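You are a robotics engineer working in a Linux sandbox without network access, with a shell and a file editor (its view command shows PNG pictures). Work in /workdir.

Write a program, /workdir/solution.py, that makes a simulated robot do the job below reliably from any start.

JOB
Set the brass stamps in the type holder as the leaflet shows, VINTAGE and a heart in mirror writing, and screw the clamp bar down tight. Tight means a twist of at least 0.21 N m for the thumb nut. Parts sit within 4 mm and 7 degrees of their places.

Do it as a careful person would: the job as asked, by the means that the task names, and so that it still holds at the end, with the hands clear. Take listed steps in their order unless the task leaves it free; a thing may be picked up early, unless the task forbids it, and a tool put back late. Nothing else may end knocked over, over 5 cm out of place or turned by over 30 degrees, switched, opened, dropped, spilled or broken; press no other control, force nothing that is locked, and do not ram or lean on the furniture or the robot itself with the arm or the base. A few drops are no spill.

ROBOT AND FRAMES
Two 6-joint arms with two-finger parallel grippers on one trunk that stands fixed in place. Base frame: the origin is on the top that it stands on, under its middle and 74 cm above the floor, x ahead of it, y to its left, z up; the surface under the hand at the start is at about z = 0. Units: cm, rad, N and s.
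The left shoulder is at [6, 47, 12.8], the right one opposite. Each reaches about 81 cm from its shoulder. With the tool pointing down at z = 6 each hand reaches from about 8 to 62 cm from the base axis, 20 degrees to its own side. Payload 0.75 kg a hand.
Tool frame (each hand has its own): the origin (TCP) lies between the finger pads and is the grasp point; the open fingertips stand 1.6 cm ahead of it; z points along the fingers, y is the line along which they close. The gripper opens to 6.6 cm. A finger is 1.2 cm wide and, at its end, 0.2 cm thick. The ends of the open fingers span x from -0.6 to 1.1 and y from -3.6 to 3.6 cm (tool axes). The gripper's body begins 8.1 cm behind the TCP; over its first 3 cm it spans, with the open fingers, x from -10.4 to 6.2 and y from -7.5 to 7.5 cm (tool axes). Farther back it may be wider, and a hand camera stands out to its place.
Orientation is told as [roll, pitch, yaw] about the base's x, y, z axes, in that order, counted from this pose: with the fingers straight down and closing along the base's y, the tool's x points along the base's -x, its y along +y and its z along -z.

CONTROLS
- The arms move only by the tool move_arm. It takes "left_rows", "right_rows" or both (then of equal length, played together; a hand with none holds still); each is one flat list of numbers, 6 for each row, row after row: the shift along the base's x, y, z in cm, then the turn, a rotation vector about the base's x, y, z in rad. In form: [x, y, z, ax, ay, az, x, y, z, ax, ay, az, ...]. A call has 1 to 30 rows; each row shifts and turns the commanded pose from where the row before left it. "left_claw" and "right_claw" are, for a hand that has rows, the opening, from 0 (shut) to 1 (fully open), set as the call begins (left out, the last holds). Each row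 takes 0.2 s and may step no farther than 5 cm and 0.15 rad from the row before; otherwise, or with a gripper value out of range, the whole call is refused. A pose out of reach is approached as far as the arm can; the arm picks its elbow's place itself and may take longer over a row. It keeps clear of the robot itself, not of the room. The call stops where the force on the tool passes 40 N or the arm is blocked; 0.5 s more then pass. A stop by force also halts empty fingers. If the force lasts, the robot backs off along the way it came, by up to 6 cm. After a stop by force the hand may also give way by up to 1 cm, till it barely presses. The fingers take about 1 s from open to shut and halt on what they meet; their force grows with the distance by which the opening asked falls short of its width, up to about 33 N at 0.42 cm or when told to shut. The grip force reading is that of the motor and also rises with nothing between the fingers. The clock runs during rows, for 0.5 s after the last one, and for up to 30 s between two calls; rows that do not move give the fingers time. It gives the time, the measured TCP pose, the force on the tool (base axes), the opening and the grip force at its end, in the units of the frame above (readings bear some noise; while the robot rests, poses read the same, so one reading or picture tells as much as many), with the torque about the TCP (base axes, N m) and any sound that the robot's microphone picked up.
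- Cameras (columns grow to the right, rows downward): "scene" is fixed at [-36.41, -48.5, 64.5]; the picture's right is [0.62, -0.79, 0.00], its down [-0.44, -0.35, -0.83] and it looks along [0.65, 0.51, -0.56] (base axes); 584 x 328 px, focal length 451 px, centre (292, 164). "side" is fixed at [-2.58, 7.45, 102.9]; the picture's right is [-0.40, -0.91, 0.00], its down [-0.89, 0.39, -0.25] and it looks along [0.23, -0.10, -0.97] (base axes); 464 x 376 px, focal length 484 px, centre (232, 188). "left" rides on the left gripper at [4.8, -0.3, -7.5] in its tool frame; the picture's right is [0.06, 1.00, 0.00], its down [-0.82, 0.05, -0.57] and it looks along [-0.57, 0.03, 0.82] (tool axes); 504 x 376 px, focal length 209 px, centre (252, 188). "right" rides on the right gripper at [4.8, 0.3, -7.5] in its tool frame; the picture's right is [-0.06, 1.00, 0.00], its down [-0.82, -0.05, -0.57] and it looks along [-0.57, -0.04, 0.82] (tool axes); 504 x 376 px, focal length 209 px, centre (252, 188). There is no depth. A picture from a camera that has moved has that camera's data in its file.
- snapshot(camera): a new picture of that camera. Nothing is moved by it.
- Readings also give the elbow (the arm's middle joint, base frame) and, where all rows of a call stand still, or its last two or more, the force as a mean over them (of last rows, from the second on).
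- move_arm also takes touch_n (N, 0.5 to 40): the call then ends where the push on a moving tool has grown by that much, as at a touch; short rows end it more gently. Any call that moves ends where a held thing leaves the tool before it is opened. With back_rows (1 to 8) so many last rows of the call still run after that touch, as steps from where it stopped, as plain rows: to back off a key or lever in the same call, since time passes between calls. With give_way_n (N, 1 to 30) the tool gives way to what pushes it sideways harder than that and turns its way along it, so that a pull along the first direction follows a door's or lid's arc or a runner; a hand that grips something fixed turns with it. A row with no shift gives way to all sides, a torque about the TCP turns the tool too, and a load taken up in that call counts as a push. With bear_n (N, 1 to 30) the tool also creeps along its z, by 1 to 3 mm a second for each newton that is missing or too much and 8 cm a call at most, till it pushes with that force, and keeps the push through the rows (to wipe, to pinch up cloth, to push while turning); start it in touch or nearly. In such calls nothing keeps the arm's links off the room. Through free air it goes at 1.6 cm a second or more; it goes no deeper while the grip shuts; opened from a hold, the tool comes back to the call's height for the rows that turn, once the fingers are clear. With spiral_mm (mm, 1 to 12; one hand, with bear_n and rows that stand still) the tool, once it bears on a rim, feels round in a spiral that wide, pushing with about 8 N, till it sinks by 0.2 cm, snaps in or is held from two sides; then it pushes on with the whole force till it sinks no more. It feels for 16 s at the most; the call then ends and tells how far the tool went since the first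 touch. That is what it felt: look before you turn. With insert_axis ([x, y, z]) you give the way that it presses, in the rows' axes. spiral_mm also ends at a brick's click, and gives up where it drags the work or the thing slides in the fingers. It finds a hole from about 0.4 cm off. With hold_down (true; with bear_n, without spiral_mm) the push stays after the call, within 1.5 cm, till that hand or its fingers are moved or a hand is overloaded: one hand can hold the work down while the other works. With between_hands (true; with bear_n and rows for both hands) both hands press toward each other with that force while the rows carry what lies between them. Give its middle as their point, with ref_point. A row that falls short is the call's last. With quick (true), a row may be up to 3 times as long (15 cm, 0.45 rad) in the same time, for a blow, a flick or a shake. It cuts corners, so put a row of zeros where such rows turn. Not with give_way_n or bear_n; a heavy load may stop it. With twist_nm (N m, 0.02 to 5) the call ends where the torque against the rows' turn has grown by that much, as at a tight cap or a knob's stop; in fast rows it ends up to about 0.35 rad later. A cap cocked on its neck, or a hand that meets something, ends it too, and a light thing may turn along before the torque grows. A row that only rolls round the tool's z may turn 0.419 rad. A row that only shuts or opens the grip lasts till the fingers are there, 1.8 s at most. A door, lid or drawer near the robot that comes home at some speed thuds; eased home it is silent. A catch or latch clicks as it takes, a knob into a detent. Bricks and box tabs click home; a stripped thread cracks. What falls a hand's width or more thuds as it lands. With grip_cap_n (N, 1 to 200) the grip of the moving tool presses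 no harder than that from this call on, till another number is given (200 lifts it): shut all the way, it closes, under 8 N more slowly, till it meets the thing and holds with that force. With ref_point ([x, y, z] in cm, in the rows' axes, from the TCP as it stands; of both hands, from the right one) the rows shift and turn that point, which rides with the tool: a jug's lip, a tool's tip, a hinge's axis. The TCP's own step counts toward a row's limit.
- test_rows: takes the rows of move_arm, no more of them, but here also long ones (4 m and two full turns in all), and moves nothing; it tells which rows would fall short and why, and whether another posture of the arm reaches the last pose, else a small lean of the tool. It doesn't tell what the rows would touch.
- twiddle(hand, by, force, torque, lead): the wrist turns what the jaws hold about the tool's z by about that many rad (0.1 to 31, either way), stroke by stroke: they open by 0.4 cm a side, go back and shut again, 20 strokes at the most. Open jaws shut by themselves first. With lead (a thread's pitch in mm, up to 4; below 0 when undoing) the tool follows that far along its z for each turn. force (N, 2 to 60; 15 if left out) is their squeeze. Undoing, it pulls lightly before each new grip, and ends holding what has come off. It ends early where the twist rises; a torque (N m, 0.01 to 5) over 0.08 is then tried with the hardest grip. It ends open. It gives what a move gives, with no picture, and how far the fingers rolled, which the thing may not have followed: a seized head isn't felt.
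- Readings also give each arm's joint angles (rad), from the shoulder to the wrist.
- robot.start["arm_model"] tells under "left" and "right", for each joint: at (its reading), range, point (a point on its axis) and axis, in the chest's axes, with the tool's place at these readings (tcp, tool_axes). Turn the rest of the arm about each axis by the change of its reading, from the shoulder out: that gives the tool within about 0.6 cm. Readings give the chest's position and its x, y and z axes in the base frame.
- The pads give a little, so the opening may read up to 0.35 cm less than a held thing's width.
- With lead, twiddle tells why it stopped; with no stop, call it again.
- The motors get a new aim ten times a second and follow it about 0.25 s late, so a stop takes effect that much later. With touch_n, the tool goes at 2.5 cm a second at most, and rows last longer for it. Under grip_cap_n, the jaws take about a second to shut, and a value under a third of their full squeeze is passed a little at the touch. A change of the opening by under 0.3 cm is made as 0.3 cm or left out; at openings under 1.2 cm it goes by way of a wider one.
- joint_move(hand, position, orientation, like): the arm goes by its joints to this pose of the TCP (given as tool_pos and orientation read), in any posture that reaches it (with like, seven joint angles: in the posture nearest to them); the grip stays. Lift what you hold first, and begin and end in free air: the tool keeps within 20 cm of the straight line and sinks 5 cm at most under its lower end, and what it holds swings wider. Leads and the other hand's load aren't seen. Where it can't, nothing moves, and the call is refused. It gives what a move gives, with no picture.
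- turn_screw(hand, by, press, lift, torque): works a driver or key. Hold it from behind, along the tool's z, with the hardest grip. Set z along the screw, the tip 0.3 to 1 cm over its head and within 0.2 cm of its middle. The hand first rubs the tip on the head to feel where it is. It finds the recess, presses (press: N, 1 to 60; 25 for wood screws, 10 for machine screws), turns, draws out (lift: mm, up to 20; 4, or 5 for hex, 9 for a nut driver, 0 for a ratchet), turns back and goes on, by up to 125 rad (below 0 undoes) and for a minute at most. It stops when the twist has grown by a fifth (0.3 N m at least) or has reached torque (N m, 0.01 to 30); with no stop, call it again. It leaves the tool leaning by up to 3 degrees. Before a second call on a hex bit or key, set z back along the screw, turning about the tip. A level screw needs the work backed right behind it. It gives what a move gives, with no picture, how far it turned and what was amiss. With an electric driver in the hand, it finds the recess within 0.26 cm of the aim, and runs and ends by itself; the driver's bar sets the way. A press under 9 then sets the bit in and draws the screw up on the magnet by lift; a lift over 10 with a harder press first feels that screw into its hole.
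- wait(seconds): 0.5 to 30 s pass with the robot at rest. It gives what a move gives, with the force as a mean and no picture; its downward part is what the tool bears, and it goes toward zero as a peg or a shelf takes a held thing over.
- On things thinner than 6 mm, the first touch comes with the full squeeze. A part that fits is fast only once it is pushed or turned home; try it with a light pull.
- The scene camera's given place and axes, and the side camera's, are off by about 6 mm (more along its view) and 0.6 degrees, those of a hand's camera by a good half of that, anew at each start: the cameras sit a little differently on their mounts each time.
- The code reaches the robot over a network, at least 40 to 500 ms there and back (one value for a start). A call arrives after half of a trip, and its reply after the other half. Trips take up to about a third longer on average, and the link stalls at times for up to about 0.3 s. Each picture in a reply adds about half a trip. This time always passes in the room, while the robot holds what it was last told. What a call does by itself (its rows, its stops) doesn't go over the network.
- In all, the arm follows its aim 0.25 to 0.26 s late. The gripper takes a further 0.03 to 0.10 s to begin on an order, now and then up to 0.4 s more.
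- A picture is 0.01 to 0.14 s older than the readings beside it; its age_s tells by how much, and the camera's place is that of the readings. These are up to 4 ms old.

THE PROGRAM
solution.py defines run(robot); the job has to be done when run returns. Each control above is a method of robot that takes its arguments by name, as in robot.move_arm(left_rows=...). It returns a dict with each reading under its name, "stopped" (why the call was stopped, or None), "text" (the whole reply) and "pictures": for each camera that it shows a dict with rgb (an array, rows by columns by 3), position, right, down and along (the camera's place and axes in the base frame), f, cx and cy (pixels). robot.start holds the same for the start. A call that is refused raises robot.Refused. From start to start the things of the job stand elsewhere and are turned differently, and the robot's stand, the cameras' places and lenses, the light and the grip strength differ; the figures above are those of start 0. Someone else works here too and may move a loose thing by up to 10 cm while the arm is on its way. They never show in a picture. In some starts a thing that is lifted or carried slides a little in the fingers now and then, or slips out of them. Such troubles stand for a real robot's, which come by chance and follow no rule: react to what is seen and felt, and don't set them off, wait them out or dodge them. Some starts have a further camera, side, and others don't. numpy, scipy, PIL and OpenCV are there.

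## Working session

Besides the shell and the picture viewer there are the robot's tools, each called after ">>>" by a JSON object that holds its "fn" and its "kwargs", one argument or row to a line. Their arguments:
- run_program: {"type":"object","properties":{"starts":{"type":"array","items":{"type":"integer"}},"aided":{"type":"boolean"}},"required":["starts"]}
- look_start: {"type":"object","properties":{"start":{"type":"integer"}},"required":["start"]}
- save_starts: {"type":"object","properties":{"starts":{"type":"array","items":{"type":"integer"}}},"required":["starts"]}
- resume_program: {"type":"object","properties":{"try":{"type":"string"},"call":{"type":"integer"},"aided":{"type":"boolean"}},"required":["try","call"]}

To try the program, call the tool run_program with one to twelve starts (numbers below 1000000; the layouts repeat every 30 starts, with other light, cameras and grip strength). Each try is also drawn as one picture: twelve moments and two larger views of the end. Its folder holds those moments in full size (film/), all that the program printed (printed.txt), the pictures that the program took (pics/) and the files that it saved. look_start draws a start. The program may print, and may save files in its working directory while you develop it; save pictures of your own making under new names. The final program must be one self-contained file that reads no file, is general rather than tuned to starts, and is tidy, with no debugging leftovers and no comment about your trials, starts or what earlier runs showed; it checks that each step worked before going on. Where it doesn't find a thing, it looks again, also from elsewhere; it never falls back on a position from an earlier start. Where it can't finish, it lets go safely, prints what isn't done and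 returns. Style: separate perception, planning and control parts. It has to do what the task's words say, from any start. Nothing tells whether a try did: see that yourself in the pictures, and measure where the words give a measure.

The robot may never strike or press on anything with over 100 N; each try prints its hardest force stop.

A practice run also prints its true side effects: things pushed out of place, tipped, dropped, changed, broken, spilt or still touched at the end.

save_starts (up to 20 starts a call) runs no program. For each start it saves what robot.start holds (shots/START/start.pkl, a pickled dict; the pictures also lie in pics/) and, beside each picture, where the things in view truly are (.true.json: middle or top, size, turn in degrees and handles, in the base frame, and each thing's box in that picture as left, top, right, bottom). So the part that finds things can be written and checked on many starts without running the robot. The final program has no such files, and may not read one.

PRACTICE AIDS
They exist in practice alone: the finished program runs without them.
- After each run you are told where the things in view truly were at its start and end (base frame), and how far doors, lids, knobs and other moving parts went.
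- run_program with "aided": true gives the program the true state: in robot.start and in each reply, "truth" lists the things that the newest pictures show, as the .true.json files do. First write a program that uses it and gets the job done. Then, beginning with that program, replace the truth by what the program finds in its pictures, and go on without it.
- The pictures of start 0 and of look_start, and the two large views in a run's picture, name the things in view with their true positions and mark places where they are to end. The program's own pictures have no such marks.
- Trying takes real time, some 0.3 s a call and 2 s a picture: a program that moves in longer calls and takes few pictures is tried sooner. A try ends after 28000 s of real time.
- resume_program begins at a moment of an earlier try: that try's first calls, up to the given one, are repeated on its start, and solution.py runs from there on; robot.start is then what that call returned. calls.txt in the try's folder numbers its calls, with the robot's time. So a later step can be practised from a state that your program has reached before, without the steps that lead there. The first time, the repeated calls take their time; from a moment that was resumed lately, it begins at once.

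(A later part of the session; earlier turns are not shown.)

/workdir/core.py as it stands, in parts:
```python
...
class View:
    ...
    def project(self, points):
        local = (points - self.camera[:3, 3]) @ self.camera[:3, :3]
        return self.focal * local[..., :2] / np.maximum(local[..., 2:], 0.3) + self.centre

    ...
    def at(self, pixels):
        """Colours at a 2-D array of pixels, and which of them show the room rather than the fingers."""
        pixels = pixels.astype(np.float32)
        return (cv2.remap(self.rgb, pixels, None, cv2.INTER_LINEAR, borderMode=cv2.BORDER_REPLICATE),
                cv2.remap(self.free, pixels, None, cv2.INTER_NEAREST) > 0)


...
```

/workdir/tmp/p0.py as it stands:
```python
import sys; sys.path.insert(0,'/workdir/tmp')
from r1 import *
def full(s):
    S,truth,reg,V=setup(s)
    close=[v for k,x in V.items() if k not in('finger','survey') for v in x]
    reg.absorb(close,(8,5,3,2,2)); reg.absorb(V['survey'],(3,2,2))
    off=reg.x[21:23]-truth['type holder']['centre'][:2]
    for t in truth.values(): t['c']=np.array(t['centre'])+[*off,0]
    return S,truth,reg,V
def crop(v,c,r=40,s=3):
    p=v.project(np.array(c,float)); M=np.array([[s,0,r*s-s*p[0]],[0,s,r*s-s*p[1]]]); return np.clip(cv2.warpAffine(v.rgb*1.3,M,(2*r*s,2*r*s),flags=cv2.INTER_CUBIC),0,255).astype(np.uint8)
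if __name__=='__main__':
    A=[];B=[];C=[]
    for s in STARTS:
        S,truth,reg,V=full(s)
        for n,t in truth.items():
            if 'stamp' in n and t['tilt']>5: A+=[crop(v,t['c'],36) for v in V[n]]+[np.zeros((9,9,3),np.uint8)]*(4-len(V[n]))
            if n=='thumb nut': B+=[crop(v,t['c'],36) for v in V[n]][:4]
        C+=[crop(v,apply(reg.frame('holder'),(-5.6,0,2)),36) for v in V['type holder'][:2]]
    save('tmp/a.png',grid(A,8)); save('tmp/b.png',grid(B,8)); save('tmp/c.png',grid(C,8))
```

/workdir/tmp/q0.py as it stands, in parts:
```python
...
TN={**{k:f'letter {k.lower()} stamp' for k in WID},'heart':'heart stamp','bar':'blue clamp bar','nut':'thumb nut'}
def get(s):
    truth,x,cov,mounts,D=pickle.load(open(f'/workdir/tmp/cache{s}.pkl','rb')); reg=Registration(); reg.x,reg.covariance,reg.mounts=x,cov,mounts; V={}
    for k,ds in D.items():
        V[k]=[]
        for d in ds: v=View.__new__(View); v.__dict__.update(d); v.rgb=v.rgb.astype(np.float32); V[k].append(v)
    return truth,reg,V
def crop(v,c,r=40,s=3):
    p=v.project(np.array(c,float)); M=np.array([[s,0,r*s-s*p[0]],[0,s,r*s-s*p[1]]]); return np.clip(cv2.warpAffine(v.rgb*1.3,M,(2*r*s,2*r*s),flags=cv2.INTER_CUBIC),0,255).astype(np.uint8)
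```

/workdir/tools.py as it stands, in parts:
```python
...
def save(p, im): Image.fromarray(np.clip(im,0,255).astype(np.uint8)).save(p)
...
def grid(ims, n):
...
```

```bash
cd /workdir && cat src/e_plan.py src/x_mech.py; cat devlog.py tools.py; cat tmp/q0.py tmp/q1.py
```

```text
# ----------------------------------------------------------------------------------------------
# Planning: reach, clearance and paths
# ----------------------------------------------------------------------------------------------

JOINT_LOW = np.array([-2.9, -1.7, 0.45, -2.9, 0.25, -2.85])
JOINT_HIGH = np.array([2.9, 1.15, 2.95, 2.9, 2.08, 2.85])
TRAVEL_HEIGHT = 9.5


def box_surface(low, high, spacing):
    steps = [np.linspace(a, b, math.ceil((b - a) / spacing) + 1) for a, b in zip(low, high)]
    points = np.array(list(itertools.product(*steps)))
    return points[np.any((points == low) | (points == high), axis=1)]


def finger_points():
    depths = (0, 0.4, 0.8, 1.2, 1.7, 2.3, 3.0, 3.8, 4.6, 5.6, 6.6)
    return np.array([(x, y, 1.55 - depth) for depth in depths for y in (0.08 * depth, min(0.22 + 0.43 * depth, 2.6))
                     for x in np.linspace(-0.27 - 0.37 * depth, 0.83 + 0.21 * depth, 4)])


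FINGER_POINTS = finger_points()
# Spheres (x, y, z, radius) that cover the gripper's body, its camera and the wrist.
HAND_SPHERES = np.vstack([np.c_[points, np.full(len(points), 0.6)] for points in (
    box_surface((-10.0, -2.6, -13.5), (5.8, 2.6, -8.5), 1.8), box_surface((-3.1, -7.1, -11.5), (3.1, 7.1, -6.6), 1.8))]
    + [(4.8, 0, -8.3, 1.3), (0, 0, -16, 4.5), (0, 0, -20, 4.5)])


def box_distances(points, boxes):
    """Signed distance of each point to the nearest of the boxes (pose, half sizes)."""
    frames, halves = np.array([box[0] for box in boxes]), np.array([box[1] for box in boxes])
    beyond = np.abs((points - frames[:, None, :3, 3]) @ frames[:, :3, :3]) - halves[:, None]
    return (np.linalg.norm(np.maximum(beyond, 0), axis=2) + np.minimum(beyond.max(2), 0)).min(0)


def clearance(tool, opening, boxes, load=None):
    """Least distance from the hand, and the points it carries, to the boxes."""
    fingers = np.vstack(both_fingers(FINGER_POINTS, opening) + ([] if load is None else [load]))
    body = box_distances(apply(tool, HAND_SPHERES[:, :3]), boxes) - HAND_SPHERES[:, 3]
    return min(box_distances(apply(tool, fingers), boxes).min(), body.min() - 0.4)


def reachable(hand, tool):
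    q = joint_angles(hand, tool)
    return bool(np.all((q > JOINT_LOW) & (q < JOINT_HIGH)))


def backed_off(tool, distance):
    return shifted(tool, -distance * tool[:3, 2])


def hovering(tool):
    """The pose above a grasp from which the hand looks at it and travels."""
    hover = backed_off(tool, 4.0)
    return shifted(hover, max(1.0, TRAVEL_HEIGHT - hover[2, 3]) * Z)


def route(hand, start, goal, opening, boxes, load=None):
    """A path of joint angles between two raised poses, by way of the room near the robot if need be."""
    def drawn_back(q):
        tool = forward(hand, q)
        return joint_angles(hand, tool_pose((min(tool[0, 3], 26), tool[1, 3], max(tool[2, 3], 13)),
                                            yaw=yaw_of(tool @ np.diag([-1, 1, -1, 1]))))

    best = (-np.inf, None)
    for stops in ([], [drawn_back(start)], [drawn_back(goal)], [drawn_back(start), drawn_back(goal)]):
        corners = [start] + stops + [goal]
        path = [q for a, b in zip(corners, corners[1:]) for q in joint_path(hand, a, b)]
        room = [clearance(forward(hand, q), opening, boxes, load) for q in [start] + path]
        if min(room) > min(0.8, room[0] - 0.1, room[-1] - 0.1):
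            return path
        best = max(best, (min(room), path), key=lambda entry: entry[0])
    return best[1]


def grasp_pose(tip, closing, approach):
    """Tool pose with the middle of the fingertips at tip."""
    turn = np.array([np.cross(closing, approach), closing, approach]).T
    return pose(tip - turn @ FINGERTIP, turn)
SURVEY = [(16, 32, 18, 0, 0), (26, 34, 18, 0, 0), (28, 32, 18, -0.35, 0), (30, 32, 18, -0.65, 0),
          (30, 10, 18, -0.65, 0), (28, 12, 18, -0.35, 0), (25, 8, 18, 0, 0), (16, 11, 18, 0, 0),
          (24, 6, 15, 0, -1.5), (26, 20, 15, -0.3, -1.5), (24, 24, 15, 0, 1.5), (26, 8, 15, -0.2, 1.5)]
W={'V':2.0,'I':1.2,'N':1.8,'T':1.7,'A':2.2,'G':2.3,'E':1.6,'heart':2.5,'L':1.4,'H':2.6}
HALF={**{k:np.array([w/2,1.1,1.15]) for k,w in W.items()},'bar':np.array([3.55,1.1,.5]),'nut':np.array([1.5,1.5,.6])}
TN={**{k:f'letter {k.lower()} stamp' for k in W},'heart':'heart stamp','bar':'blue clamp bar','nut':'thumb nut'}
np.set_printoptions(precision=2,suppress=True,linewidth=200)
def mech(robot):
    arms={h:Arm(robot,h) for h in SIDE}; reg=Registration(); gain={}; truth={t['name']:t for t in robot.start['truth']}
    boxes=[(flat_pose(truth['type board']['centre'][0]+24.8,0,0,0)@pose(rotation=rot(.35*Y)),np.array([9.5,28,40]))]
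    def true(h): return forward(h,arms[h].q+reg.offsets(h))
    def move(h,T,**kw):
        a=arms[h]; return a.follow(joint_path(h,a.q,joint_angles(h,T)-reg.offsets(h)),**kw)
    def travel(h,T,opening=None):
        a=arms[h]; o=reg.offsets(h); return a.follow([q-o for q in route(h,a.q+o,joint_angles(h,T),6.6,boxes)],opening)
    def settle(h,T,tol,w=np.diag([1,1,.3])):
        for k in range(6):
            d=difference(true(h),T)
            if np.linalg.norm(w@d[:3])<tol and np.linalg.norm(d[3:])<0.02: break
            move(h,T)
        print('     settle',k,difference(true(h),T)[:3]*10)
    def snap(h,tag,absorb=True):
        a=arms[h]; robot.note=(tag,h,a.q.copy(),a.width); r=robot.snapshot(camera=h); robot.note=None
        truth.update({t['name']:t for t in r['truth']}); v=View(r['pictures'][h],h,a.q,a.width)
        if absorb: v.mask_fingers(reg.mounts[h]); v.rgb*=gain[h]; reg.loosen('holder',.15); reg.absorb([v],(8,5,3,2,2)); print('     look',tag,v.support,reg.x[21:24],v.error*[10,10,10,1e3,1e3,1e3])
        return v
    park=lambda h:travel(h,tool_pose((26,46*SIDE[h],20)))
    for h in SIDE: move(h,tool_pose((26,46*SIDE[h],20)))
    sv=[]
    for h,s in SIDE.items():
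        a=arms[h]; move(h,tool_pose((32,46*s,10),0,0.35)); fv=[]
        for w in (6.6,3.6,1.5): a.grip(w); fv.append(snap(h,'finger',False))
        reg.mounts[h]=find_mount(h,fv); move(h,tool_pose((26,25*s,18)),opening=6.6)
        for x,y,z,pitch,yaw in SURVEY: move(h,tool_pose((x,y*s,z),0,pitch,yaw*s)); sv.append(snap(h,'survey',False))
        move(h,tool_pose((26,20*s,18))); move(h,tool_pose((26,46*s,20)))
    for v in sv: v.mask_fingers(reg.mounts[v.hand]); reg.place(v)
    places,col=top_view(sv,MAT_LEVEL+0.5); reg.x[18:21]=find_board(places,col)
    inside=(np.abs(apply(inverse(reg.frame('board')),places)[...,:2])<MAT_HALF-2).all(2)
    for h in SIDE:
        c=top_view([v for v in sv if v.hand==h],MAT_LEVEL)[1][inside]; gain[h]=(70/np.median(c[~np.isnan(c[:,0])],0)).astype(np.float32)
    for v in sv: v.rgb*=gain[v.hand]
    reg.x[21:24]=find_holder(*top_view(sv,MAT_LEVEL+PLATE_TOP)); reg.absorb(sv,(24,24,16,16,10,10,6,6,4,3,2,2))
    tp=lambda n:flat_pose(*truth[n]['centre'],np.radians(truth[n]['yaw']))
    G=flat_pose(*reg.x[21:23],0,reg.x[23])@inverse(pose(tp('type holder')[:3,3]*[1,1,0],tp('type holder')[:3,:3]))
    print('gauge',G[:3,3],yaw_of(G))
    def part(n):
        P=G@tp(TN[n]); P[2,3]=MAT_LEVEL+HALF[n][2]; return P
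    def rel(n):
        R=inverse(tp('type holder'))@tp(TN[n]); return np.r_[R[:2,3],truth[TN[n]]['centre'][2]-MAT_LEVEL,np.degrees(yaw_of(R)),truth[TN[n]]['tilt']]
    active=[None]
    def use(h):
        if active[0] not in (None,h): park(active[0])
        active[0]=h
    def pick(h,n,g,opening):
        use(h); a=arms[h]; travel(h,hovering(part(n)@g),opening); snap(h,'pre '+n)
        T=part(n)@g; move(h,backed_off(T,2.2)); settle(h,backed_off(T,2.2),.12); move(h,T,pace=1.5); settle(h,T,.15,np.eye(3))
        snap(h,'around '+n,False); a.grip(0); print(n,h,'grip',a.width,a.reply[h+'_grasp_force']); held=inverse(true(h))@part(n)
        snap(h,'closed '+n,False); move(h,hovering(T),free=False); snap(h,'held '+n,False)
        want=inverse(g); held=pose((held[0,3],0,held[2,3]),want[:3,:3]); print('     held',held[:3,3],want[:3,3]); return held
    def release(h,opening):
        arms[h].grip(opening); move(h,hovering(true(h)))
    def fetch(n,goal,grasps,opening):
        for rnd in range(2):
            H=reg.frame('holder')
            for h in sorted(SIDE,key=lambda h:h!=active[0]):
                for g in grasps:
                    if all(reachable(h,T) and reachable(h,hovering(T)) and clearance(T,3,boxes)>0 for T in (part(n)@g,H@goal@g)): return h,pick(h,n,g,opening)
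            others=np.array([part(m)[:2,3] for m in TN if m!=n]+[apply(H,(x,0,0))[:2] for x in range(-16,17,2)]); B=reg.frame('board')
            spots=[apply(B,(u,v,0)) for u in range(-28,29) for v in range(-11,12)]
            spot=min((p for p in spots if np.linalg.norm(others-p[:2],axis=1).min()>6),key=lambda p:abs(p[1])+.3*p[0])
            P=pose(spot+HALF[n][2]*Z,(H@goal)[:3,:3]); print('relay',n,spot)
            h,g=next((h,g) for h in SIDE for g in grasps if all(reachable(h,T) and reachable(h,hovering(T)) for T in (part(n)@g,P@g)))
            held=pick(h,n,g,opening); T=P@inverse(held); travel(h,hovering(T)); move(h,backed_off(T,1)); move(h,T,free=False); release(h,opening); snap(h,'relayed '+n)
    rear=STOP_FACE
    for n in 'V I N T A G E heart'.split():
        w=W[n]; goal=pose((rear-w/2,0,PLATE_TOP+1.15)); rear-=w
        h,held=fetch(n,goal,[grasp_pose(np.array([min(0,w/2-.95),0,.1]),s*Y,-Z) for s in (1,-1)],4.0)
        at=lambda dx,dz:reg.frame('holder')@shifted(goal,(dx,0,dz))@inverse(held)
        travel(h,hovering(at(-.45,0))); snap(h,'over '+n); move(h,at(-.45,2.2)); move(h,at(-.45,1.3)); settle(h,at(-.45,1.3),.08,np.diag([.5,1,.3])@reg.frame('holder')[:3,:3].T)
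        snap(h,'low '+n); loc=lambda:(inverse(reg.frame('holder')@goal)@true(h)@held)[:3,3]*10
        move(h,at(-.45,0.03),free=False); print('     down',loc(),arms[h].reply[h+'_wrist_force'])
        move(h,at(.1,0.03),free=False); print('     slid',loc(),arms[h].reply[h+'_wrist_force']); snap(h,'slid '+n)
        release(h,3.4); snap(h,'set '+n); print(n,'set at',rel(n),'want',goal[:3,3],'holder',truth['type holder']['centre'],truth['type holder']['yaw'])
    goal=pose((-5.6+1.45,0,PLATE_TOP+.5)); h,held=fetch('bar',goal,[grasp_pose(np.array([-.5,0,-.3]),s*Y,-Z) for s in (1,-1)],4.0)
    at=lambda dz:reg.frame('holder')@shifted(goal,(0,0,dz))@inverse(held); loc=lambda:(inverse(reg.frame('holder')@goal)@true(h)@held)[:3,3]*10
    travel(h,hovering(at(0))); snap(h,'over bar'); move(h,at(3)); move(h,at(2.05)); settle(h,at(2.05),.06); snap(h,'low bar')
    move(h,at(1),free=False); print('     down',loc()); move(h,at(0),free=False); print('     down',loc()); snap(h,'down bar'); release(h,3.4); snap(h,'set bar'); print('bar',rel('bar'))
    goal=pose((-5.6,0,3.05+.6)); gs=[grasp_pose(np.array([0,0,-.35])+.27*np.cross(rot(a*Z)@Y,-Z),rot(a*Z)@Y,-Z) for a in np.arange(0,6.2,.785)]
    h,held=fetch('nut',goal,gs,4.8)
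    travel(h,hovering(at(0))); snap(h,'over nut'); move(h,at(1.3)); move(h,at(.35)); settle(h,at(.35),.06); snap(h,'low nut')
    move(h,at(-.25),free=False); print('     down',loc()); snap(h,'down nut'); print('nut',rel('nut'))
    for k in range(3):
        r=robot.twiddle(hand=h,by=25,force=20,torque=0.28,lead=1.25); print(r['text']); arms[h].read(r); arms[h].lose_command(); snap(h,'twiddled'); print('nut',rel('nut'),loc(),truth['type holder'])
        if r['stopped']: break
    release(h,5); snap(h,'end'); park(h)
def run(robot):
    import sys; sys.path.insert(0,'/workdir')
    from devlog import Logged
    robot=Logged(robot)
    try: mech(robot)
    finally: robot.dump()
"""dev only: logging wrapper + replay"""
import pickle, time, numpy as np
class Logged:
    def __init__(s,robot):
        s.r=robot; s.start=robot.start; s.Refused=robot.Refused; s.log=[]; s.note=None
    def __getattr__(s,name):
        f=getattr(s.r,name)
        def call(**kw):
            r=f(**kw); e=dict(r)
            if e.get('pictures'): e['pictures']={k:{a:b for a,b in v.items() if a!='rgb'} for k,v in e['pictures'].items()}
            s.log.append((name,kw,e,s.note)); return r
        return call
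    def dump(s,extra=None): pickle.dump((s.start,s.log,extra),open('log.pkl','wb'))
def load_log(folder):
    from PIL import Image
    start,log,extra=pickle.load(open(folder+'/log.pkl','rb'))
    import glob,os
    files=sorted((f for f in glob.glob(folder+'/pics/*.png') if not os.path.basename(f).startswith('000')),key=lambda f:int(os.path.basename(f).split('_')[0]))
    it=iter(files)
    for i,(name,kw,e,note) in enumerate(log):
        for k,v in (e.get('pictures') or {}).items():
            f=next(it); assert f.endswith(k+'.png'); v['rgb']=np.array(Image.open(f).convert('RGB')); v['file']=f
    return start,log,extra
class End(BaseException): pass
class Replay:
    Refused=RuntimeError
    def __init__(s,folder,stop=None):
        s.start,s.log,s.extra=load_log(folder); s.i=0; s.stop=stop
    def __getattr__(s,name):
        def call(**kw):
            if s.i>=len(s.log) or (s.stop and s.i>=s.stop): raise End('end')
            n,k,e,_=s.log[s.i]
            if n!=name: raise End(f'diverged at {s.i+1}: log {n}, asked {name}')
            s.i+=1; return e
        return call
import numpy as np, cv2, pickle, json
from PIL import Image
def up(im, s=2, interp=cv2.INTER_CUBIC):
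    return cv2.resize(im,None,fx=s,fy=s,interpolation=interp)
def save(p, im): Image.fromarray(np.clip(im,0,255).astype(np.uint8)).save(p)
def load(p): return np.array(Image.open(p).convert('RGB'))
def grid(ims, n):
    h=max(i.shape[0] for i in ims); w=max(i.shape[1] for i in ims)
    rows=(len(ims)+n-1)//n
    out=np.zeros((rows*h,n*w,3),np.uint8)
    for k,i in enumerate(ims):
        if i.ndim==2: i=np.dstack([i]*3)
        out[k//n*h:k//n*h+i.shape[0],k%n*w:k%n*w+i.shape[1]]=i
    return out
import sys; sys.path.insert(0,'/workdir')
from core import *; import pickle,time
from tools import *
np.set_printoptions(precision=2,suppress=True,linewidth=220)
STARTS=(0,1,2,4,5,8,9,11,12,15,20,23)
WID={'V':2.0,'I':1.2,'N':1.8,'T':1.7,'A':2.2,'G':2.3,'E':1.6,'heart':2.5,'L':1.4,'H':2.6}
TN={**{k:f'letter {k.lower()} stamp' for k in WID},'heart':'heart stamp','bar':'blue clamp bar','nut':'thumb nut'}
def get(s):
    truth,x,cov,mounts,D=pickle.load(open(f'/workdir/tmp/cache{s}.pkl','rb')); reg=Registration(); reg.x,reg.covariance,reg.mounts=x,cov,mounts; V={}
    for k,ds in D.items():
        V[k]=[]
        for d in ds: v=View.__new__(View); v.__dict__.update(d); v.rgb=v.rgb.astype(np.float32); V[k].append(v)
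    return truth,reg,V
def crop(v,c,r=40,s=3):
    p=v.project(np.array(c,float)); M=np.array([[s,0,r*s-s*p[0]],[0,s,r*s-s*p[1]]]); return np.clip(cv2.warpAffine(v.rgb*1.3,M,(2*r*s,2*r*s),flags=cv2.INTER_CUBIC),0,255).astype(np.uint8)
import sys; sys.path.insert(0,'/workdir/tmp')
from q0 import *
ims=[]
for s in (0,1,5,12,20,23):
    truth,reg,V=get(s); cell=.25
    xs,ys=np.meshgrid(np.arange(4,56,cell),np.arange(-48,48,cell),indexing='ij'); P=np.dstack([xs,ys,0*xs])
    onb=(np.abs(apply(inverse(reg.frame('board')),P)[...,:2])<BOARD_HALF).all(2); P[...,2]=onb*MAT_LEVEL+.7
    tot=np.zeros(xs.shape+(3,)); n=np.zeros(xs.shape)
    for v in V['survey']:
        c,f=v.at(v.project(P)); r=(c[...,2]+4)/(c[...,0]+4); w=f/np.sum((P-v.camera[:3,3])**2,2)
        tot+=np.dstack([np.clip((.8-r)/.15,0,1),np.clip((.62-r)/.15,0,1),np.clip((r-1.2)/.2,0,1)])*w[...,None]; n+=w
    im=(tot/(n[...,None]+1e-9))**3*255; ims.append(up(im[::-1,::-1].astype(np.uint8),2,cv2.INTER_NEAREST))
save('tmp/a.png',grid(ims,2))
```

View /workdir/start0/pics/000_scene.png

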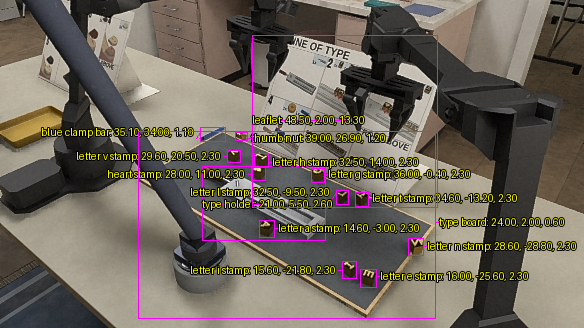

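```bash
cd /workdir && ls tmp | head -100; ls runs; cat > tmp/q2.py <<'EOF'
import sys; sys.path.insert(0,'/workdir/tmp')
from q0 import *
s=int(sys.argv[1]); truth,reg,V=get(s)
print({k:len(v) for k,v in V.items()})
for k,t in truth.items(): print(k,{a:b for a,b in t.items() if a in('c','yaw','tilt','size')})
save('tmp/a.png',grid([np.clip(v.rgb*1.2,0,255).astype(np.uint8) for v in V['survey'][:12]],4))
EOF
python tmp/q2.py 20
```

```text
a.png
b.png
c.png
c1.py
cache.py
cache0.pkl
cache1.pkl
cache11.pkl
cache12.pkl
cache15.pkl
cache2.pkl
cache20.pkl
cache23.pkl
cache4.pkl
cache5.pkl
cache8.pkl
cache9.pkl
cmd.py
cmd.txt
db.py
db2.py
e1.py
e2.py
fing.pkl
fing.py
fing2.py
g1.py
g2.py
g3.py
glyph_avg.pkl
glyphs.pkl
h0.py
h1.py
lag.pkl
left.png
m1.py
m10.py
m11.py
m12.py
m2.py
m3.py
m4.py
m5.py
m6.py
m7.py
m8.py
m9.py
p0.py
p1.py
p2.py
q0.py
q1.py
r1.py
r2.py
right.png
sc0.png
sc1.png
sc2.png
t1.py
views.pkl
003_start0
004_start0
004_start10
005_start0
005_start1
005_start11
005_start12
005_start15
005_start2
005_start20
005_start23
005_start4
005_start5
005_start8
005_start9
006_start0
007_start3
007_start7
008_start10
008_start19
009_start19
010_start19
011_start19
012_start19
{'finger': 6, 'survey': 24, 'type holder': 4, 'letter v stamp': 1, 'blue clamp bar': 4, 'letter h stamp': 1, 'letter i stamp': 4, 'letter n stamp': 1, 'letter t stamp': 1, 'letter a stamp': 4, 'letter g stamp': 1, 'letter e stamp': 1, 'heart stamp': 1, 'thumb nut': 4, 'letter l stamp': 1}
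type holder {'size': [32.8, 6.4, 3.0], 'yaw': -90.0, 'tilt': 0, 'c': array([30.98,  0.77,  2.6 ])}
letter v stamp {'size': [2.0, 2.2, 2.3], 'yaw': 34.0, 'tilt': 0, 'c': array([38.28,  1.07,  2.3 ])}
letter i stamp {'size': [1.2, 2.2, 2.3], 'yaw': 177.0, 'tilt': 90, 'c': array([ 45.68, -36.83,   0.6 ])}
letter n stamp {'size': [1.8, 2.2, 2.3], 'yaw': 72.0, 'tilt': 0, 'c': array([ 26.78, -22.43,   2.3 ])}
letter t stamp {'size': [1.7, 2.2, 2.3], 'yaw': 61.0, 'tilt': 0, 'c': array([ 44.98, -22.63,   2.3 ])}
letter a stamp {'size': [2.2, 2.2, 2.3], 'yaw': -66.0, 'tilt': 90, 'c': array([ 33.18, -35.63,   1.1 ])}
letter g stamp {'size': [2.3, 2.2, 2.3], 'yaw': 60.0, 'tilt': 0, 'c': array([ 37.58, -15.53,   2.3 ])}
letter e stamp {'size': [1.6, 2.2, 2.3], 'yaw': -151.0, 'tilt': 0, 'c': array([ 21.78, -10.83,   2.3 ])}
heart stamp {'size': [2.5, 2.2, 2.3], 'yaw': 174.0, 'tilt': 0, 'c': array([42.78, -5.53,  2.3 ])}
blue clamp bar {'size': [7.1, 2.2, 1.0], 'yaw': -56.0, 'tilt': 16, 'c': array([46.18, 28.67,  1.5 ])}
thumb nut {'size': [3.0, 3.0, 1.2], 'yaw': -73.0, 'tilt': 0, 'c': array([20.78, -0.83,  1.7 ])}
type board {'size': [62.0, 28.0, 1.1], 'yaw': -90.0, 'tilt': 0, 'c': array([33.98, -2.73,  0.6 ])}
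letter h stamp {'size': [2.6, 2.2, 2.3], 'yaw': -90.0, 'tilt': 0, 'c': array([42.48,  9.27,  2.3 ])}
letter l stamp {'size': [1.4, 2.2, 2.3], 'yaw': -94.0, 'tilt': 0, 'c': array([ 42.48, -14.23,   2.3 ])}
leaflet {'size': [42.0, 19.3, 26.5], 'yaw': -90.0, 'tilt': 0, 'c': array([58.48, -2.73, 13.3 ])}
```

View /workdir/tmp/a.png

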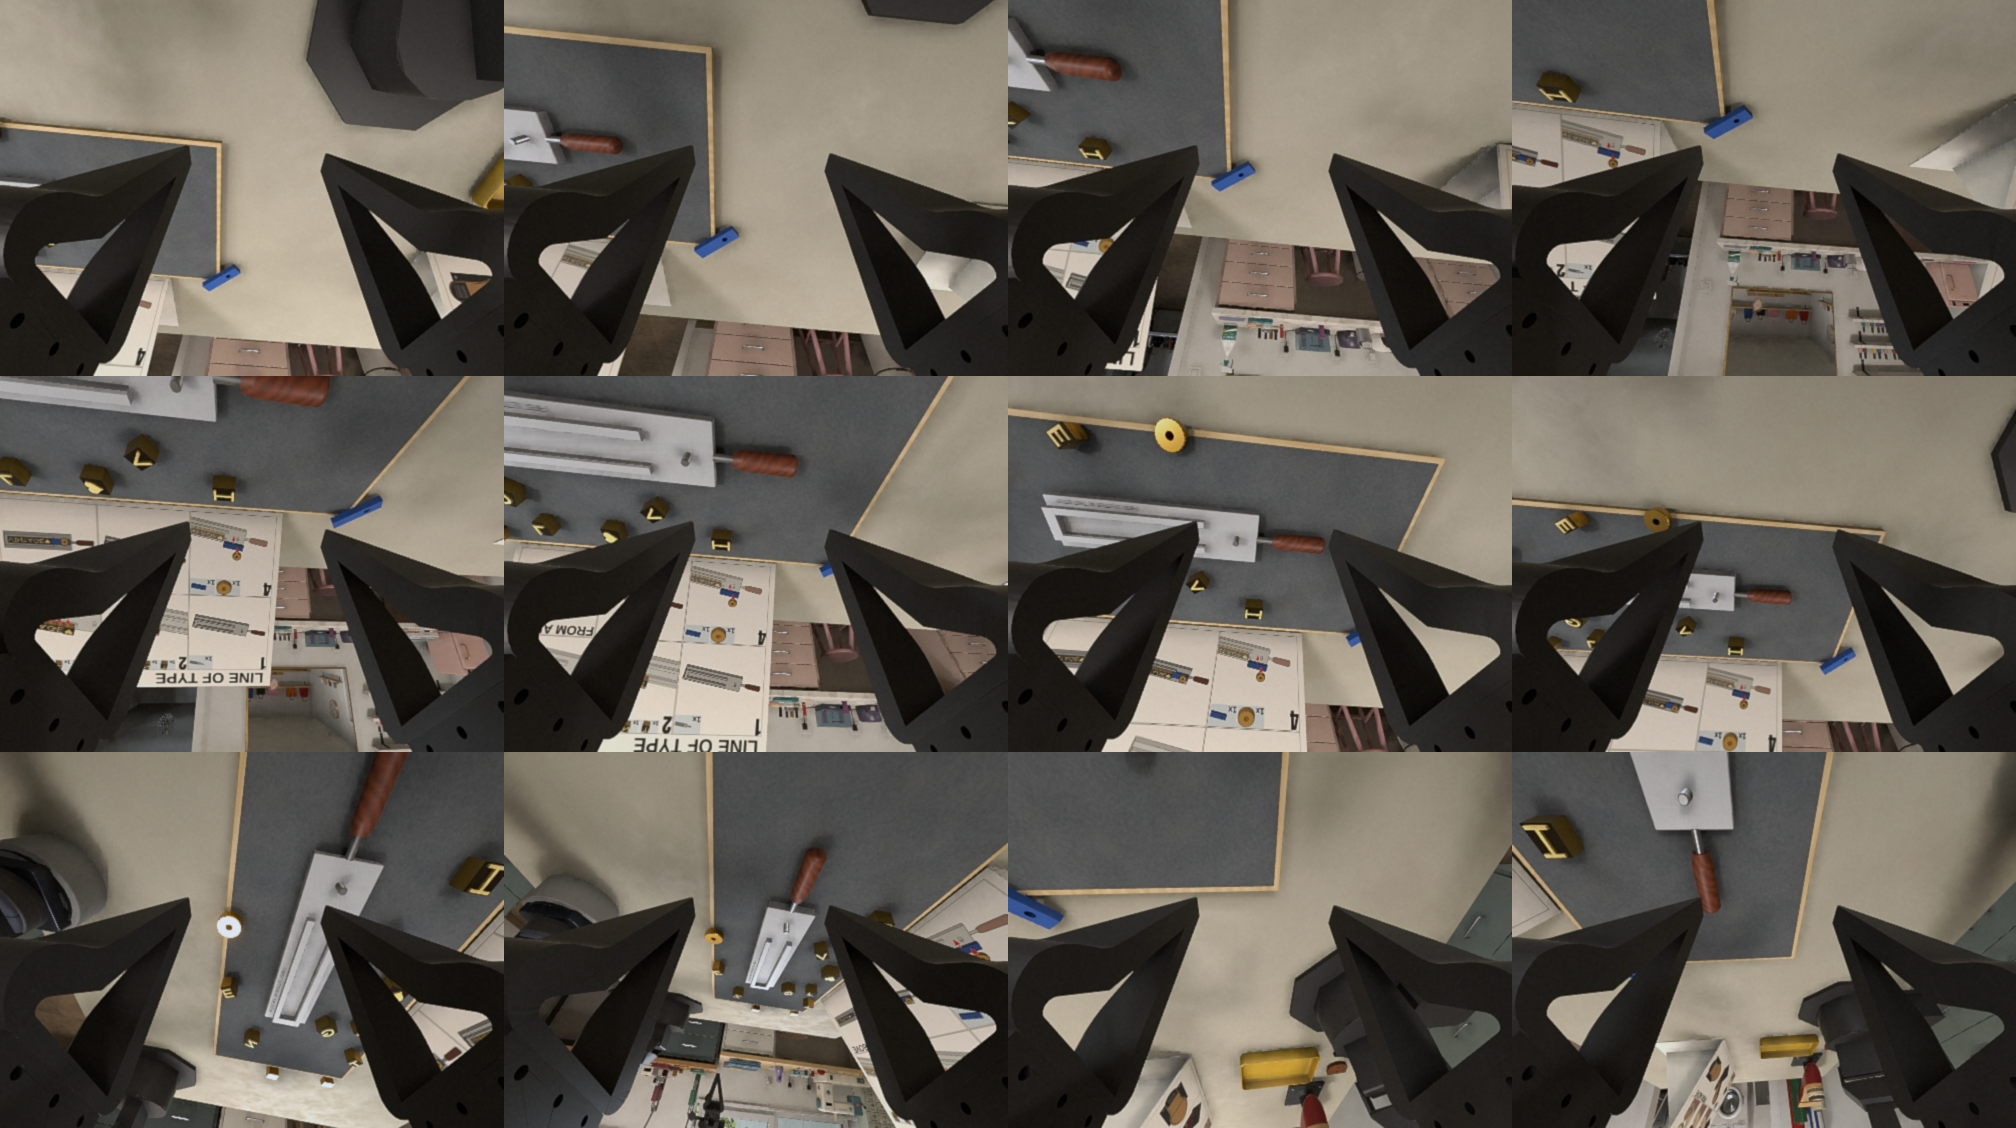

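```bash
cd /workdir && cat > tmp/q2.py <<'EOF'
import sys; sys.path.insert(0,'/workdir/tmp')
from q0 import *
ims=[]
for s,n in ((4,'I'),(5,'N'),(8,'N'),(11,'A'),(12,'E'),(15,'A'),(20,'I'),(20,'A'),(23,'A')):
    truth,reg,V=get(s); t=truth[TN[n]]
    vs=V[TN[n]][:4]
    sv=sorted([v for v in V['survey'] if v.at(v.project(t['c'])[None,None])[1][0,0] and (t['c']-v.camera[:3,3])@v.camera[:3,2]>3],key=lambda v:np.linalg.norm(v.camera[:3,3]-t['c']))
    print(s,n,t['c'],t['yaw'],len(vs),len(sv))
    row=[crop(v,t['c'],32,3) for v in vs]+[np.zeros((192,192,3),np.uint8)]*(4-len(vs))+[crop(v,t['c'],32,3) for v in sv[:4]]
    ims+=row+[np.zeros((192,192,3),np.uint8)]*(8-len(row))
save('tmp/a.png',grid(ims,8))
EOF
python tmp/q2.py
```

```text
4 I [ 45.04 -24.35   1.1 ] 81.0 4 10
5 N [ 46.3  -29.99   1.1 ] -93.0 4 9
8 N [ 35.6  -41.34   0.9 ] 136.0 4 10
11 A [ 44.   -20.63   1.1 ] 69.0 4 9
12 E [ 21.62 -36.06   0.8 ] 169.0 4 7
15 A [ 29.56 -31.47   1.1 ] 164.0 4 9
20 I [ 45.68 -36.83   0.6 ] 177.0 4 7
20 A [ 33.18 -35.63   1.1 ] -66.0 4 8
23 A [ 28.05 -41.8    1.1 ] 12.0 4 6
```

View /workdir/tmp/a.png

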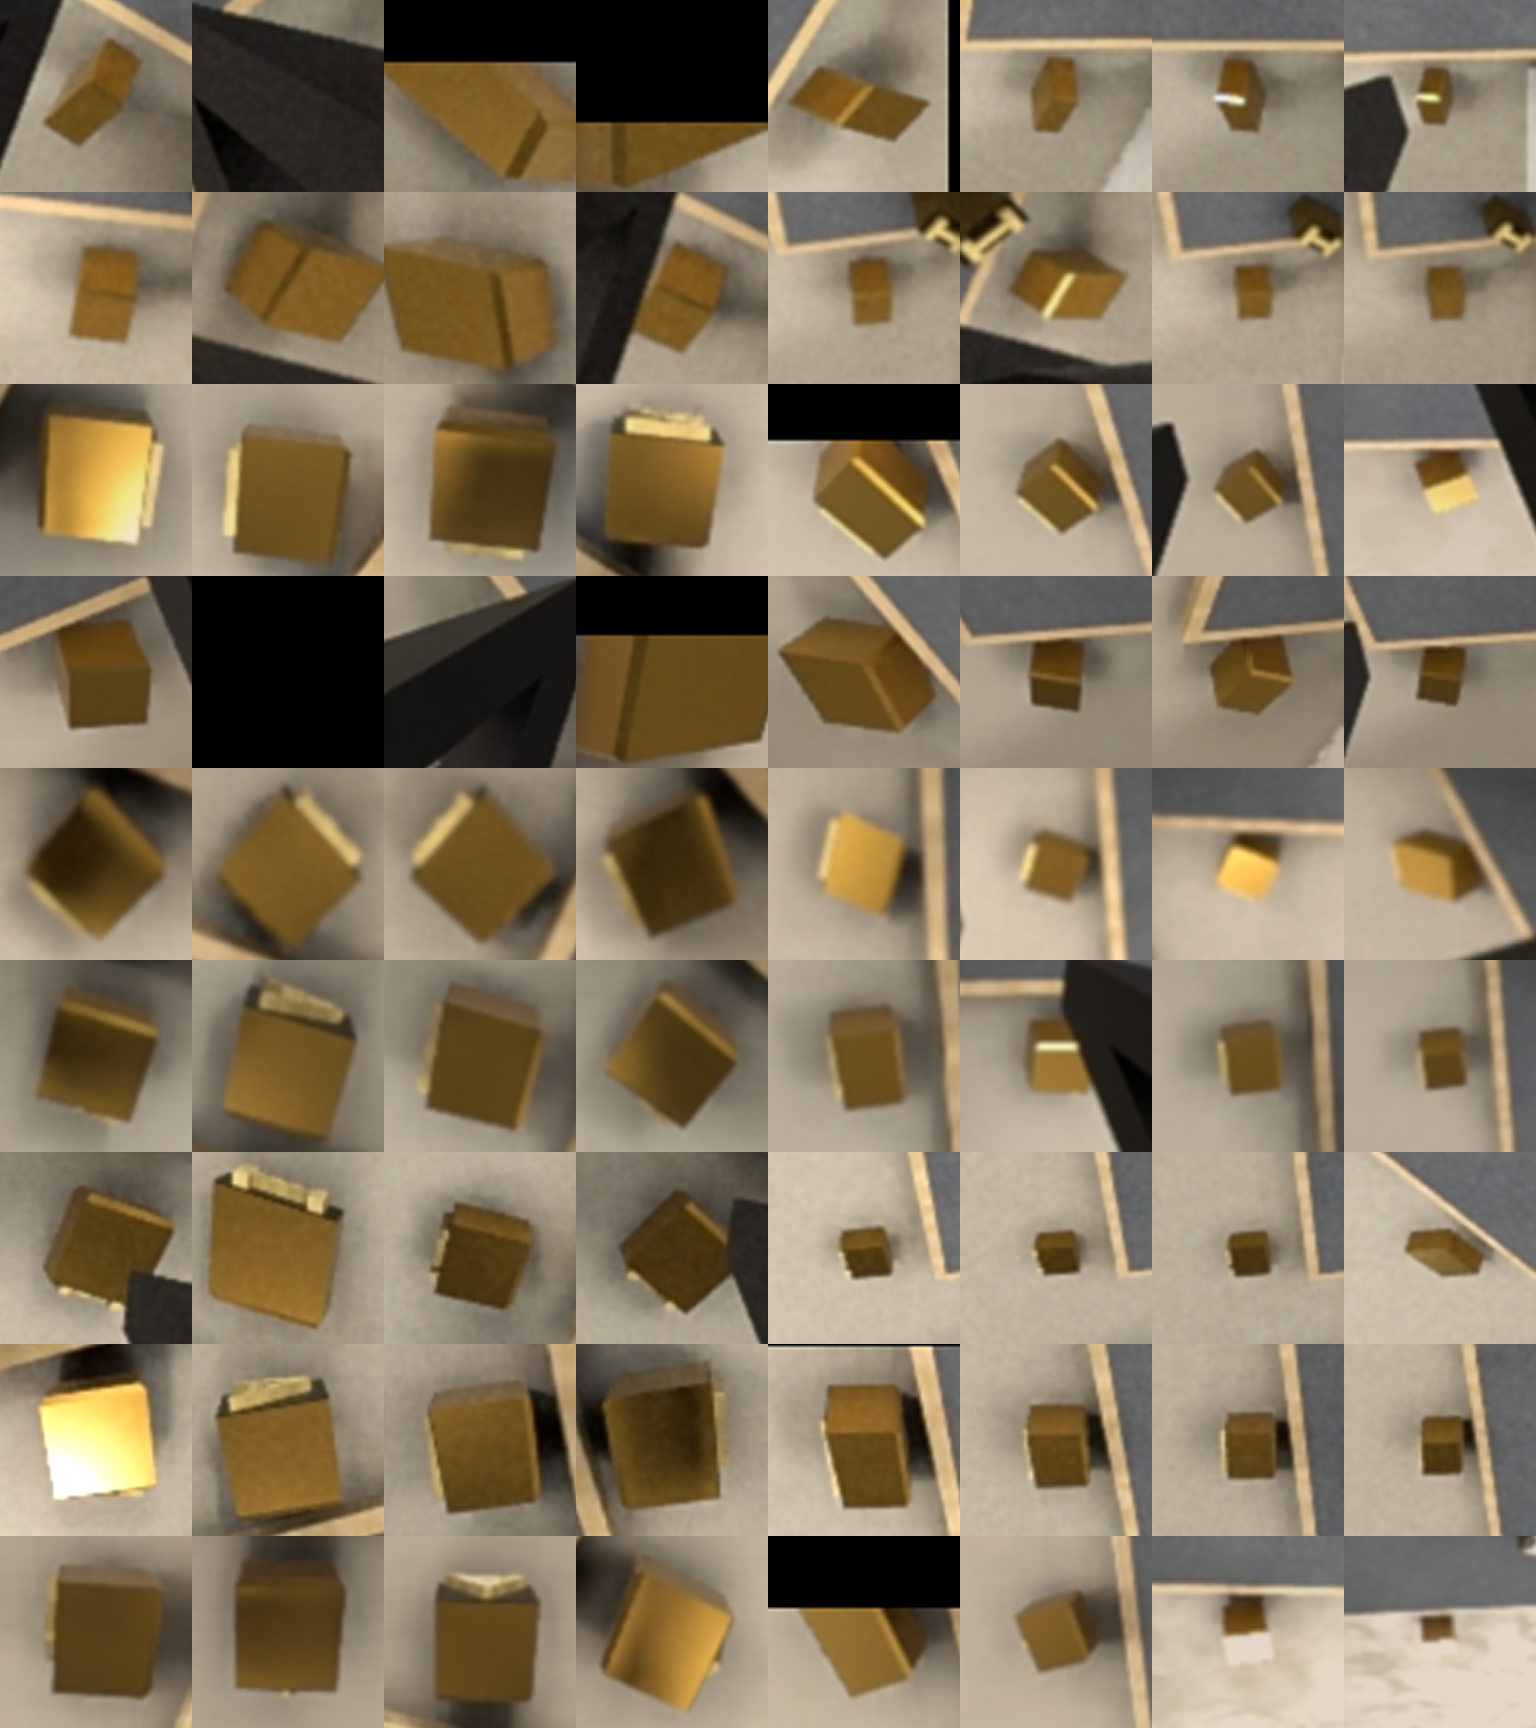

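```bash
cd /workdir && cat tmp/g3.py; cat tmp/cache.py; cat src/x_nut.py; cat tmp/t1.py
```

```text
import sys; sys.path.insert(0,'/workdir/tmp')
from q0 import *
from scipy.optimize import least_squares
A=pickle.load(open('tmp/glyph_avg.pkl','rb')); g=np.arange(-1.6,1.601,.02); xs,ys=np.meshgrid(g,-g)
def arc(a,b,t0,t1): t=np.linspace(t0,t1,16); return list(zip(a*np.cos(t),b*np.sin(t)))
F={'V':([.72,.83,.83,.9],lambda p:[[(-p[0]*1.1,p[1]*1.2),(0,-p[2]),(p[0]*1.1,p[1]*1.2)]]),
'I':([.69,.52],lambda p:[[(-1,p[0]),(1,p[0])],[(-1,-p[0]),(1,-p[0])],[(0,-1),(0,1)]]),
'N':([.67,.7,.8,.85],lambda p:[[(-p[0],1),(-p[0],-1)],[(p[0],1),(p[0],-1)],[(-p[1],-p[2]),(p[1],p[2])]]),
'T':([.69,.76],lambda p:[[(-1,p[0]),(1,p[0])],[(0,-1),(0,.7)]]),
'A':([.9,.8,.33,1.0],lambda p:[[(-p[0],-1),(0,p[1]),(p[0],-1)],[(-.5,-p[2]),(.5,-p[2])]]),
'G':([.92,.69,2.45,-3.1,.06,-.1,1.1],lambda p:[arc(*p[:4]),[(-1.,-p[4]),(p[5],-p[4])]]),
'E':([.69,.52,.4,.69],lambda p:[[(-1,p[0]),(1,p[0])],[(-1,-p[0]),(1,-p[0])],[(p[1],-1),(p[1],1)],[(-p[2],0),(.5,0)]]),
'L':([.69,.45,.61],lambda p:[[(-1,-p[0]),(1,-p[0])],[(p[1],-1),(p[1],1)]]),
'H':([1.08,1.25],lambda p:[[(-p[0],1),(-p[0],-1)],[(p[0],1),(p[0],-1)],[(-1,0),(1,0)]]),
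'heart':([.0606,.0606,.15,1.],None)}
def dist(lines,x,y):
    d=np.full(x.shape,9.)
    for l in lines:
        for (a,b),(c,e) in zip(l,l[1:]):
            t=np.clip(((x-a)*(c-a)+(y-b)*(e-b))/((c-a)**2+(e-b)**2),0,1); d=np.minimum(d,np.hypot(x-a-t*(c-a),y-b-t*(e-b)))
    return d
ims=[]
for k,(p0,f) in F.items():
    a=A[k]; w=WID[k]/2
    gy=np.abs(np.gradient(a[:,80-int(w*30):81+int(w*30)].mean(1))); top=np.argmax(gy[18:31])+18; bot=np.argmax(gy[130:143])+130
    def model(p):
        dx,dy,th,H,lo,hi,bl,dw=p[:8]; q=p[8:]; x,y=xs-dx,ys-dy
        if f is None:
            t=np.linspace(0,2*np.pi,60); P=np.c_[16*np.sin(t)**3*q[0],(13*np.cos(t)-5*np.cos(2*t)-2*np.cos(3*t)-np.cos(4*t))*q[1]+q[2]]
            from matplotlib.path import Path
            d=dist([[tuple(r) for r in P]],x,y)*np.where(Path(P).contains_points(np.c_[x.ravel(),y.ravel()]).reshape(x.shape),-1,1)
        else: d=np.maximum(dist(f(q),x,y)-th,np.maximum(np.abs(x)-q[-1],np.abs(y)-H))
        return lo+(hi-lo)*cv2.GaussianBlur(np.clip(.5-d/.02,0,1),(0,0),bl)
    m=(np.abs(xs)<w-.05)&(np.abs(ys)<1.0); x0=np.r_[0,0,.165,.85,.12,1,2.5,0,p0]
    try: r=least_squares(lambda p:np.r_[(model(p)-a)[m],(p-x0)*.5],x0,diff_step=None,x_scale=1,max_nfev=30)
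    except ImportError: print('no mpl'); continue
    print(k,'block dy %.2f'%((80-(top+bot)/2)*.02),r.x[:7],r.x[8:].round(3),'rms %.3f'%np.sqrt((r.fun**2).mean())); ims.append(np.clip(128+(model(r.x)-a)*m*300,0,255).astype(np.uint8))
save('tmp/a.png',grid(ims,5))
import sys; sys.path.insert(0,'/workdir/tmp')
from p0 import *
for s in STARTS:
    S,truth,reg,V=full(s)
    for vs in V.values():
        for v in vs: v.rgb=v.rgb.astype(np.float16)
    pickle.dump((truth,reg.x,reg.covariance,reg.mounts,{k:[v.__dict__ for v in vs] for k,vs in V.items()}),open(f'tmp/cache{s}.pkl','wb'))
np.set_printoptions(precision=2,suppress=True,linewidth=200)
def run(robot):
    h='left'; a=Arm(robot,h); a.command=CMD; home=forward(h,a.q)
    def say(tag,r=None):
        t={t['name']:t for t in robot.snapshot(camera=h)['truth']}; e=a.reply
        cq=joint_angles(h,a.command)
        print(tag,r or '','q6 %.3f lag %.3f'%(a.q[5],cq[5]-a.q[5]),(forward(h,a.q)[:3,3]-home[:3,3])*10,'F',e[h+'_wrist_force'],'Tz',e[h+'_torque'][2],'w',a.width,'nut',t['thumb nut']['centre'],t['thumb nut']['yaw'],'holder',t['type holder']['centre'][:2],t['type holder']['yaw'],[l for l in e['text'].split(chr(10)) if 'sound' in l or 'hear' in l])
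    def roll(q6,drop,step,**kw):
        q=joint_angles(h,shifted(home,-drop*Z)); q[5]=q6; n=math.ceil(abs(q6-a.q[5])/step); q0=a.q.copy()
        return a.follow([q0+(q-q0)*k/n for k in range(1,n+1)],free=False,**kw)
    drop=0; tight=False
    for k in range(9):
        d=(2.6-a.q[5])/6.28*.125; drop=min(drop+d,.55)
        if k<4: roll(2.6,drop+.05,.13)
        else:
            while a.q[5]<2.6 and not tight:
                a.send([np.r_[0,0,-.003,a.command[:3,2]*.14]]+[np.zeros(6)]); tight=a.reply[h+'_torque'][2]>.18
        say('stroke')
        if tight: break
        a.grip(3.9); roll(-2.8,drop,.13); a.grip(0)
    if a.q[5]>2: a.grip(3.9); roll(-1,drop,.13); a.grip(0); say('regrip')
    for k in range(12):
        r=a.send([np.r_[0,0,0,a.command[:3,2]*.05]]+[np.zeros(6)]*3); say('step',r)
import sys; sys.path.insert(0,'/workdir')
from devlog import *; from tools import *
S,L,_=load_log(sys.argv[1]); ims=[]
for name,kw,e,note in L:
    if name=='twiddle': print(kw,{k:v for k,v in e.items() if not k.startswith(('right','chest','truth'))  and k!='text'})
    if name=='snapshot' and note[0] in sys.argv[2].split(','): ims.append(up(e['pictures'][note[1]]['rgb'][40:300,110:400],1.5))
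save('tmp/a.png',grid(ims,4))
```

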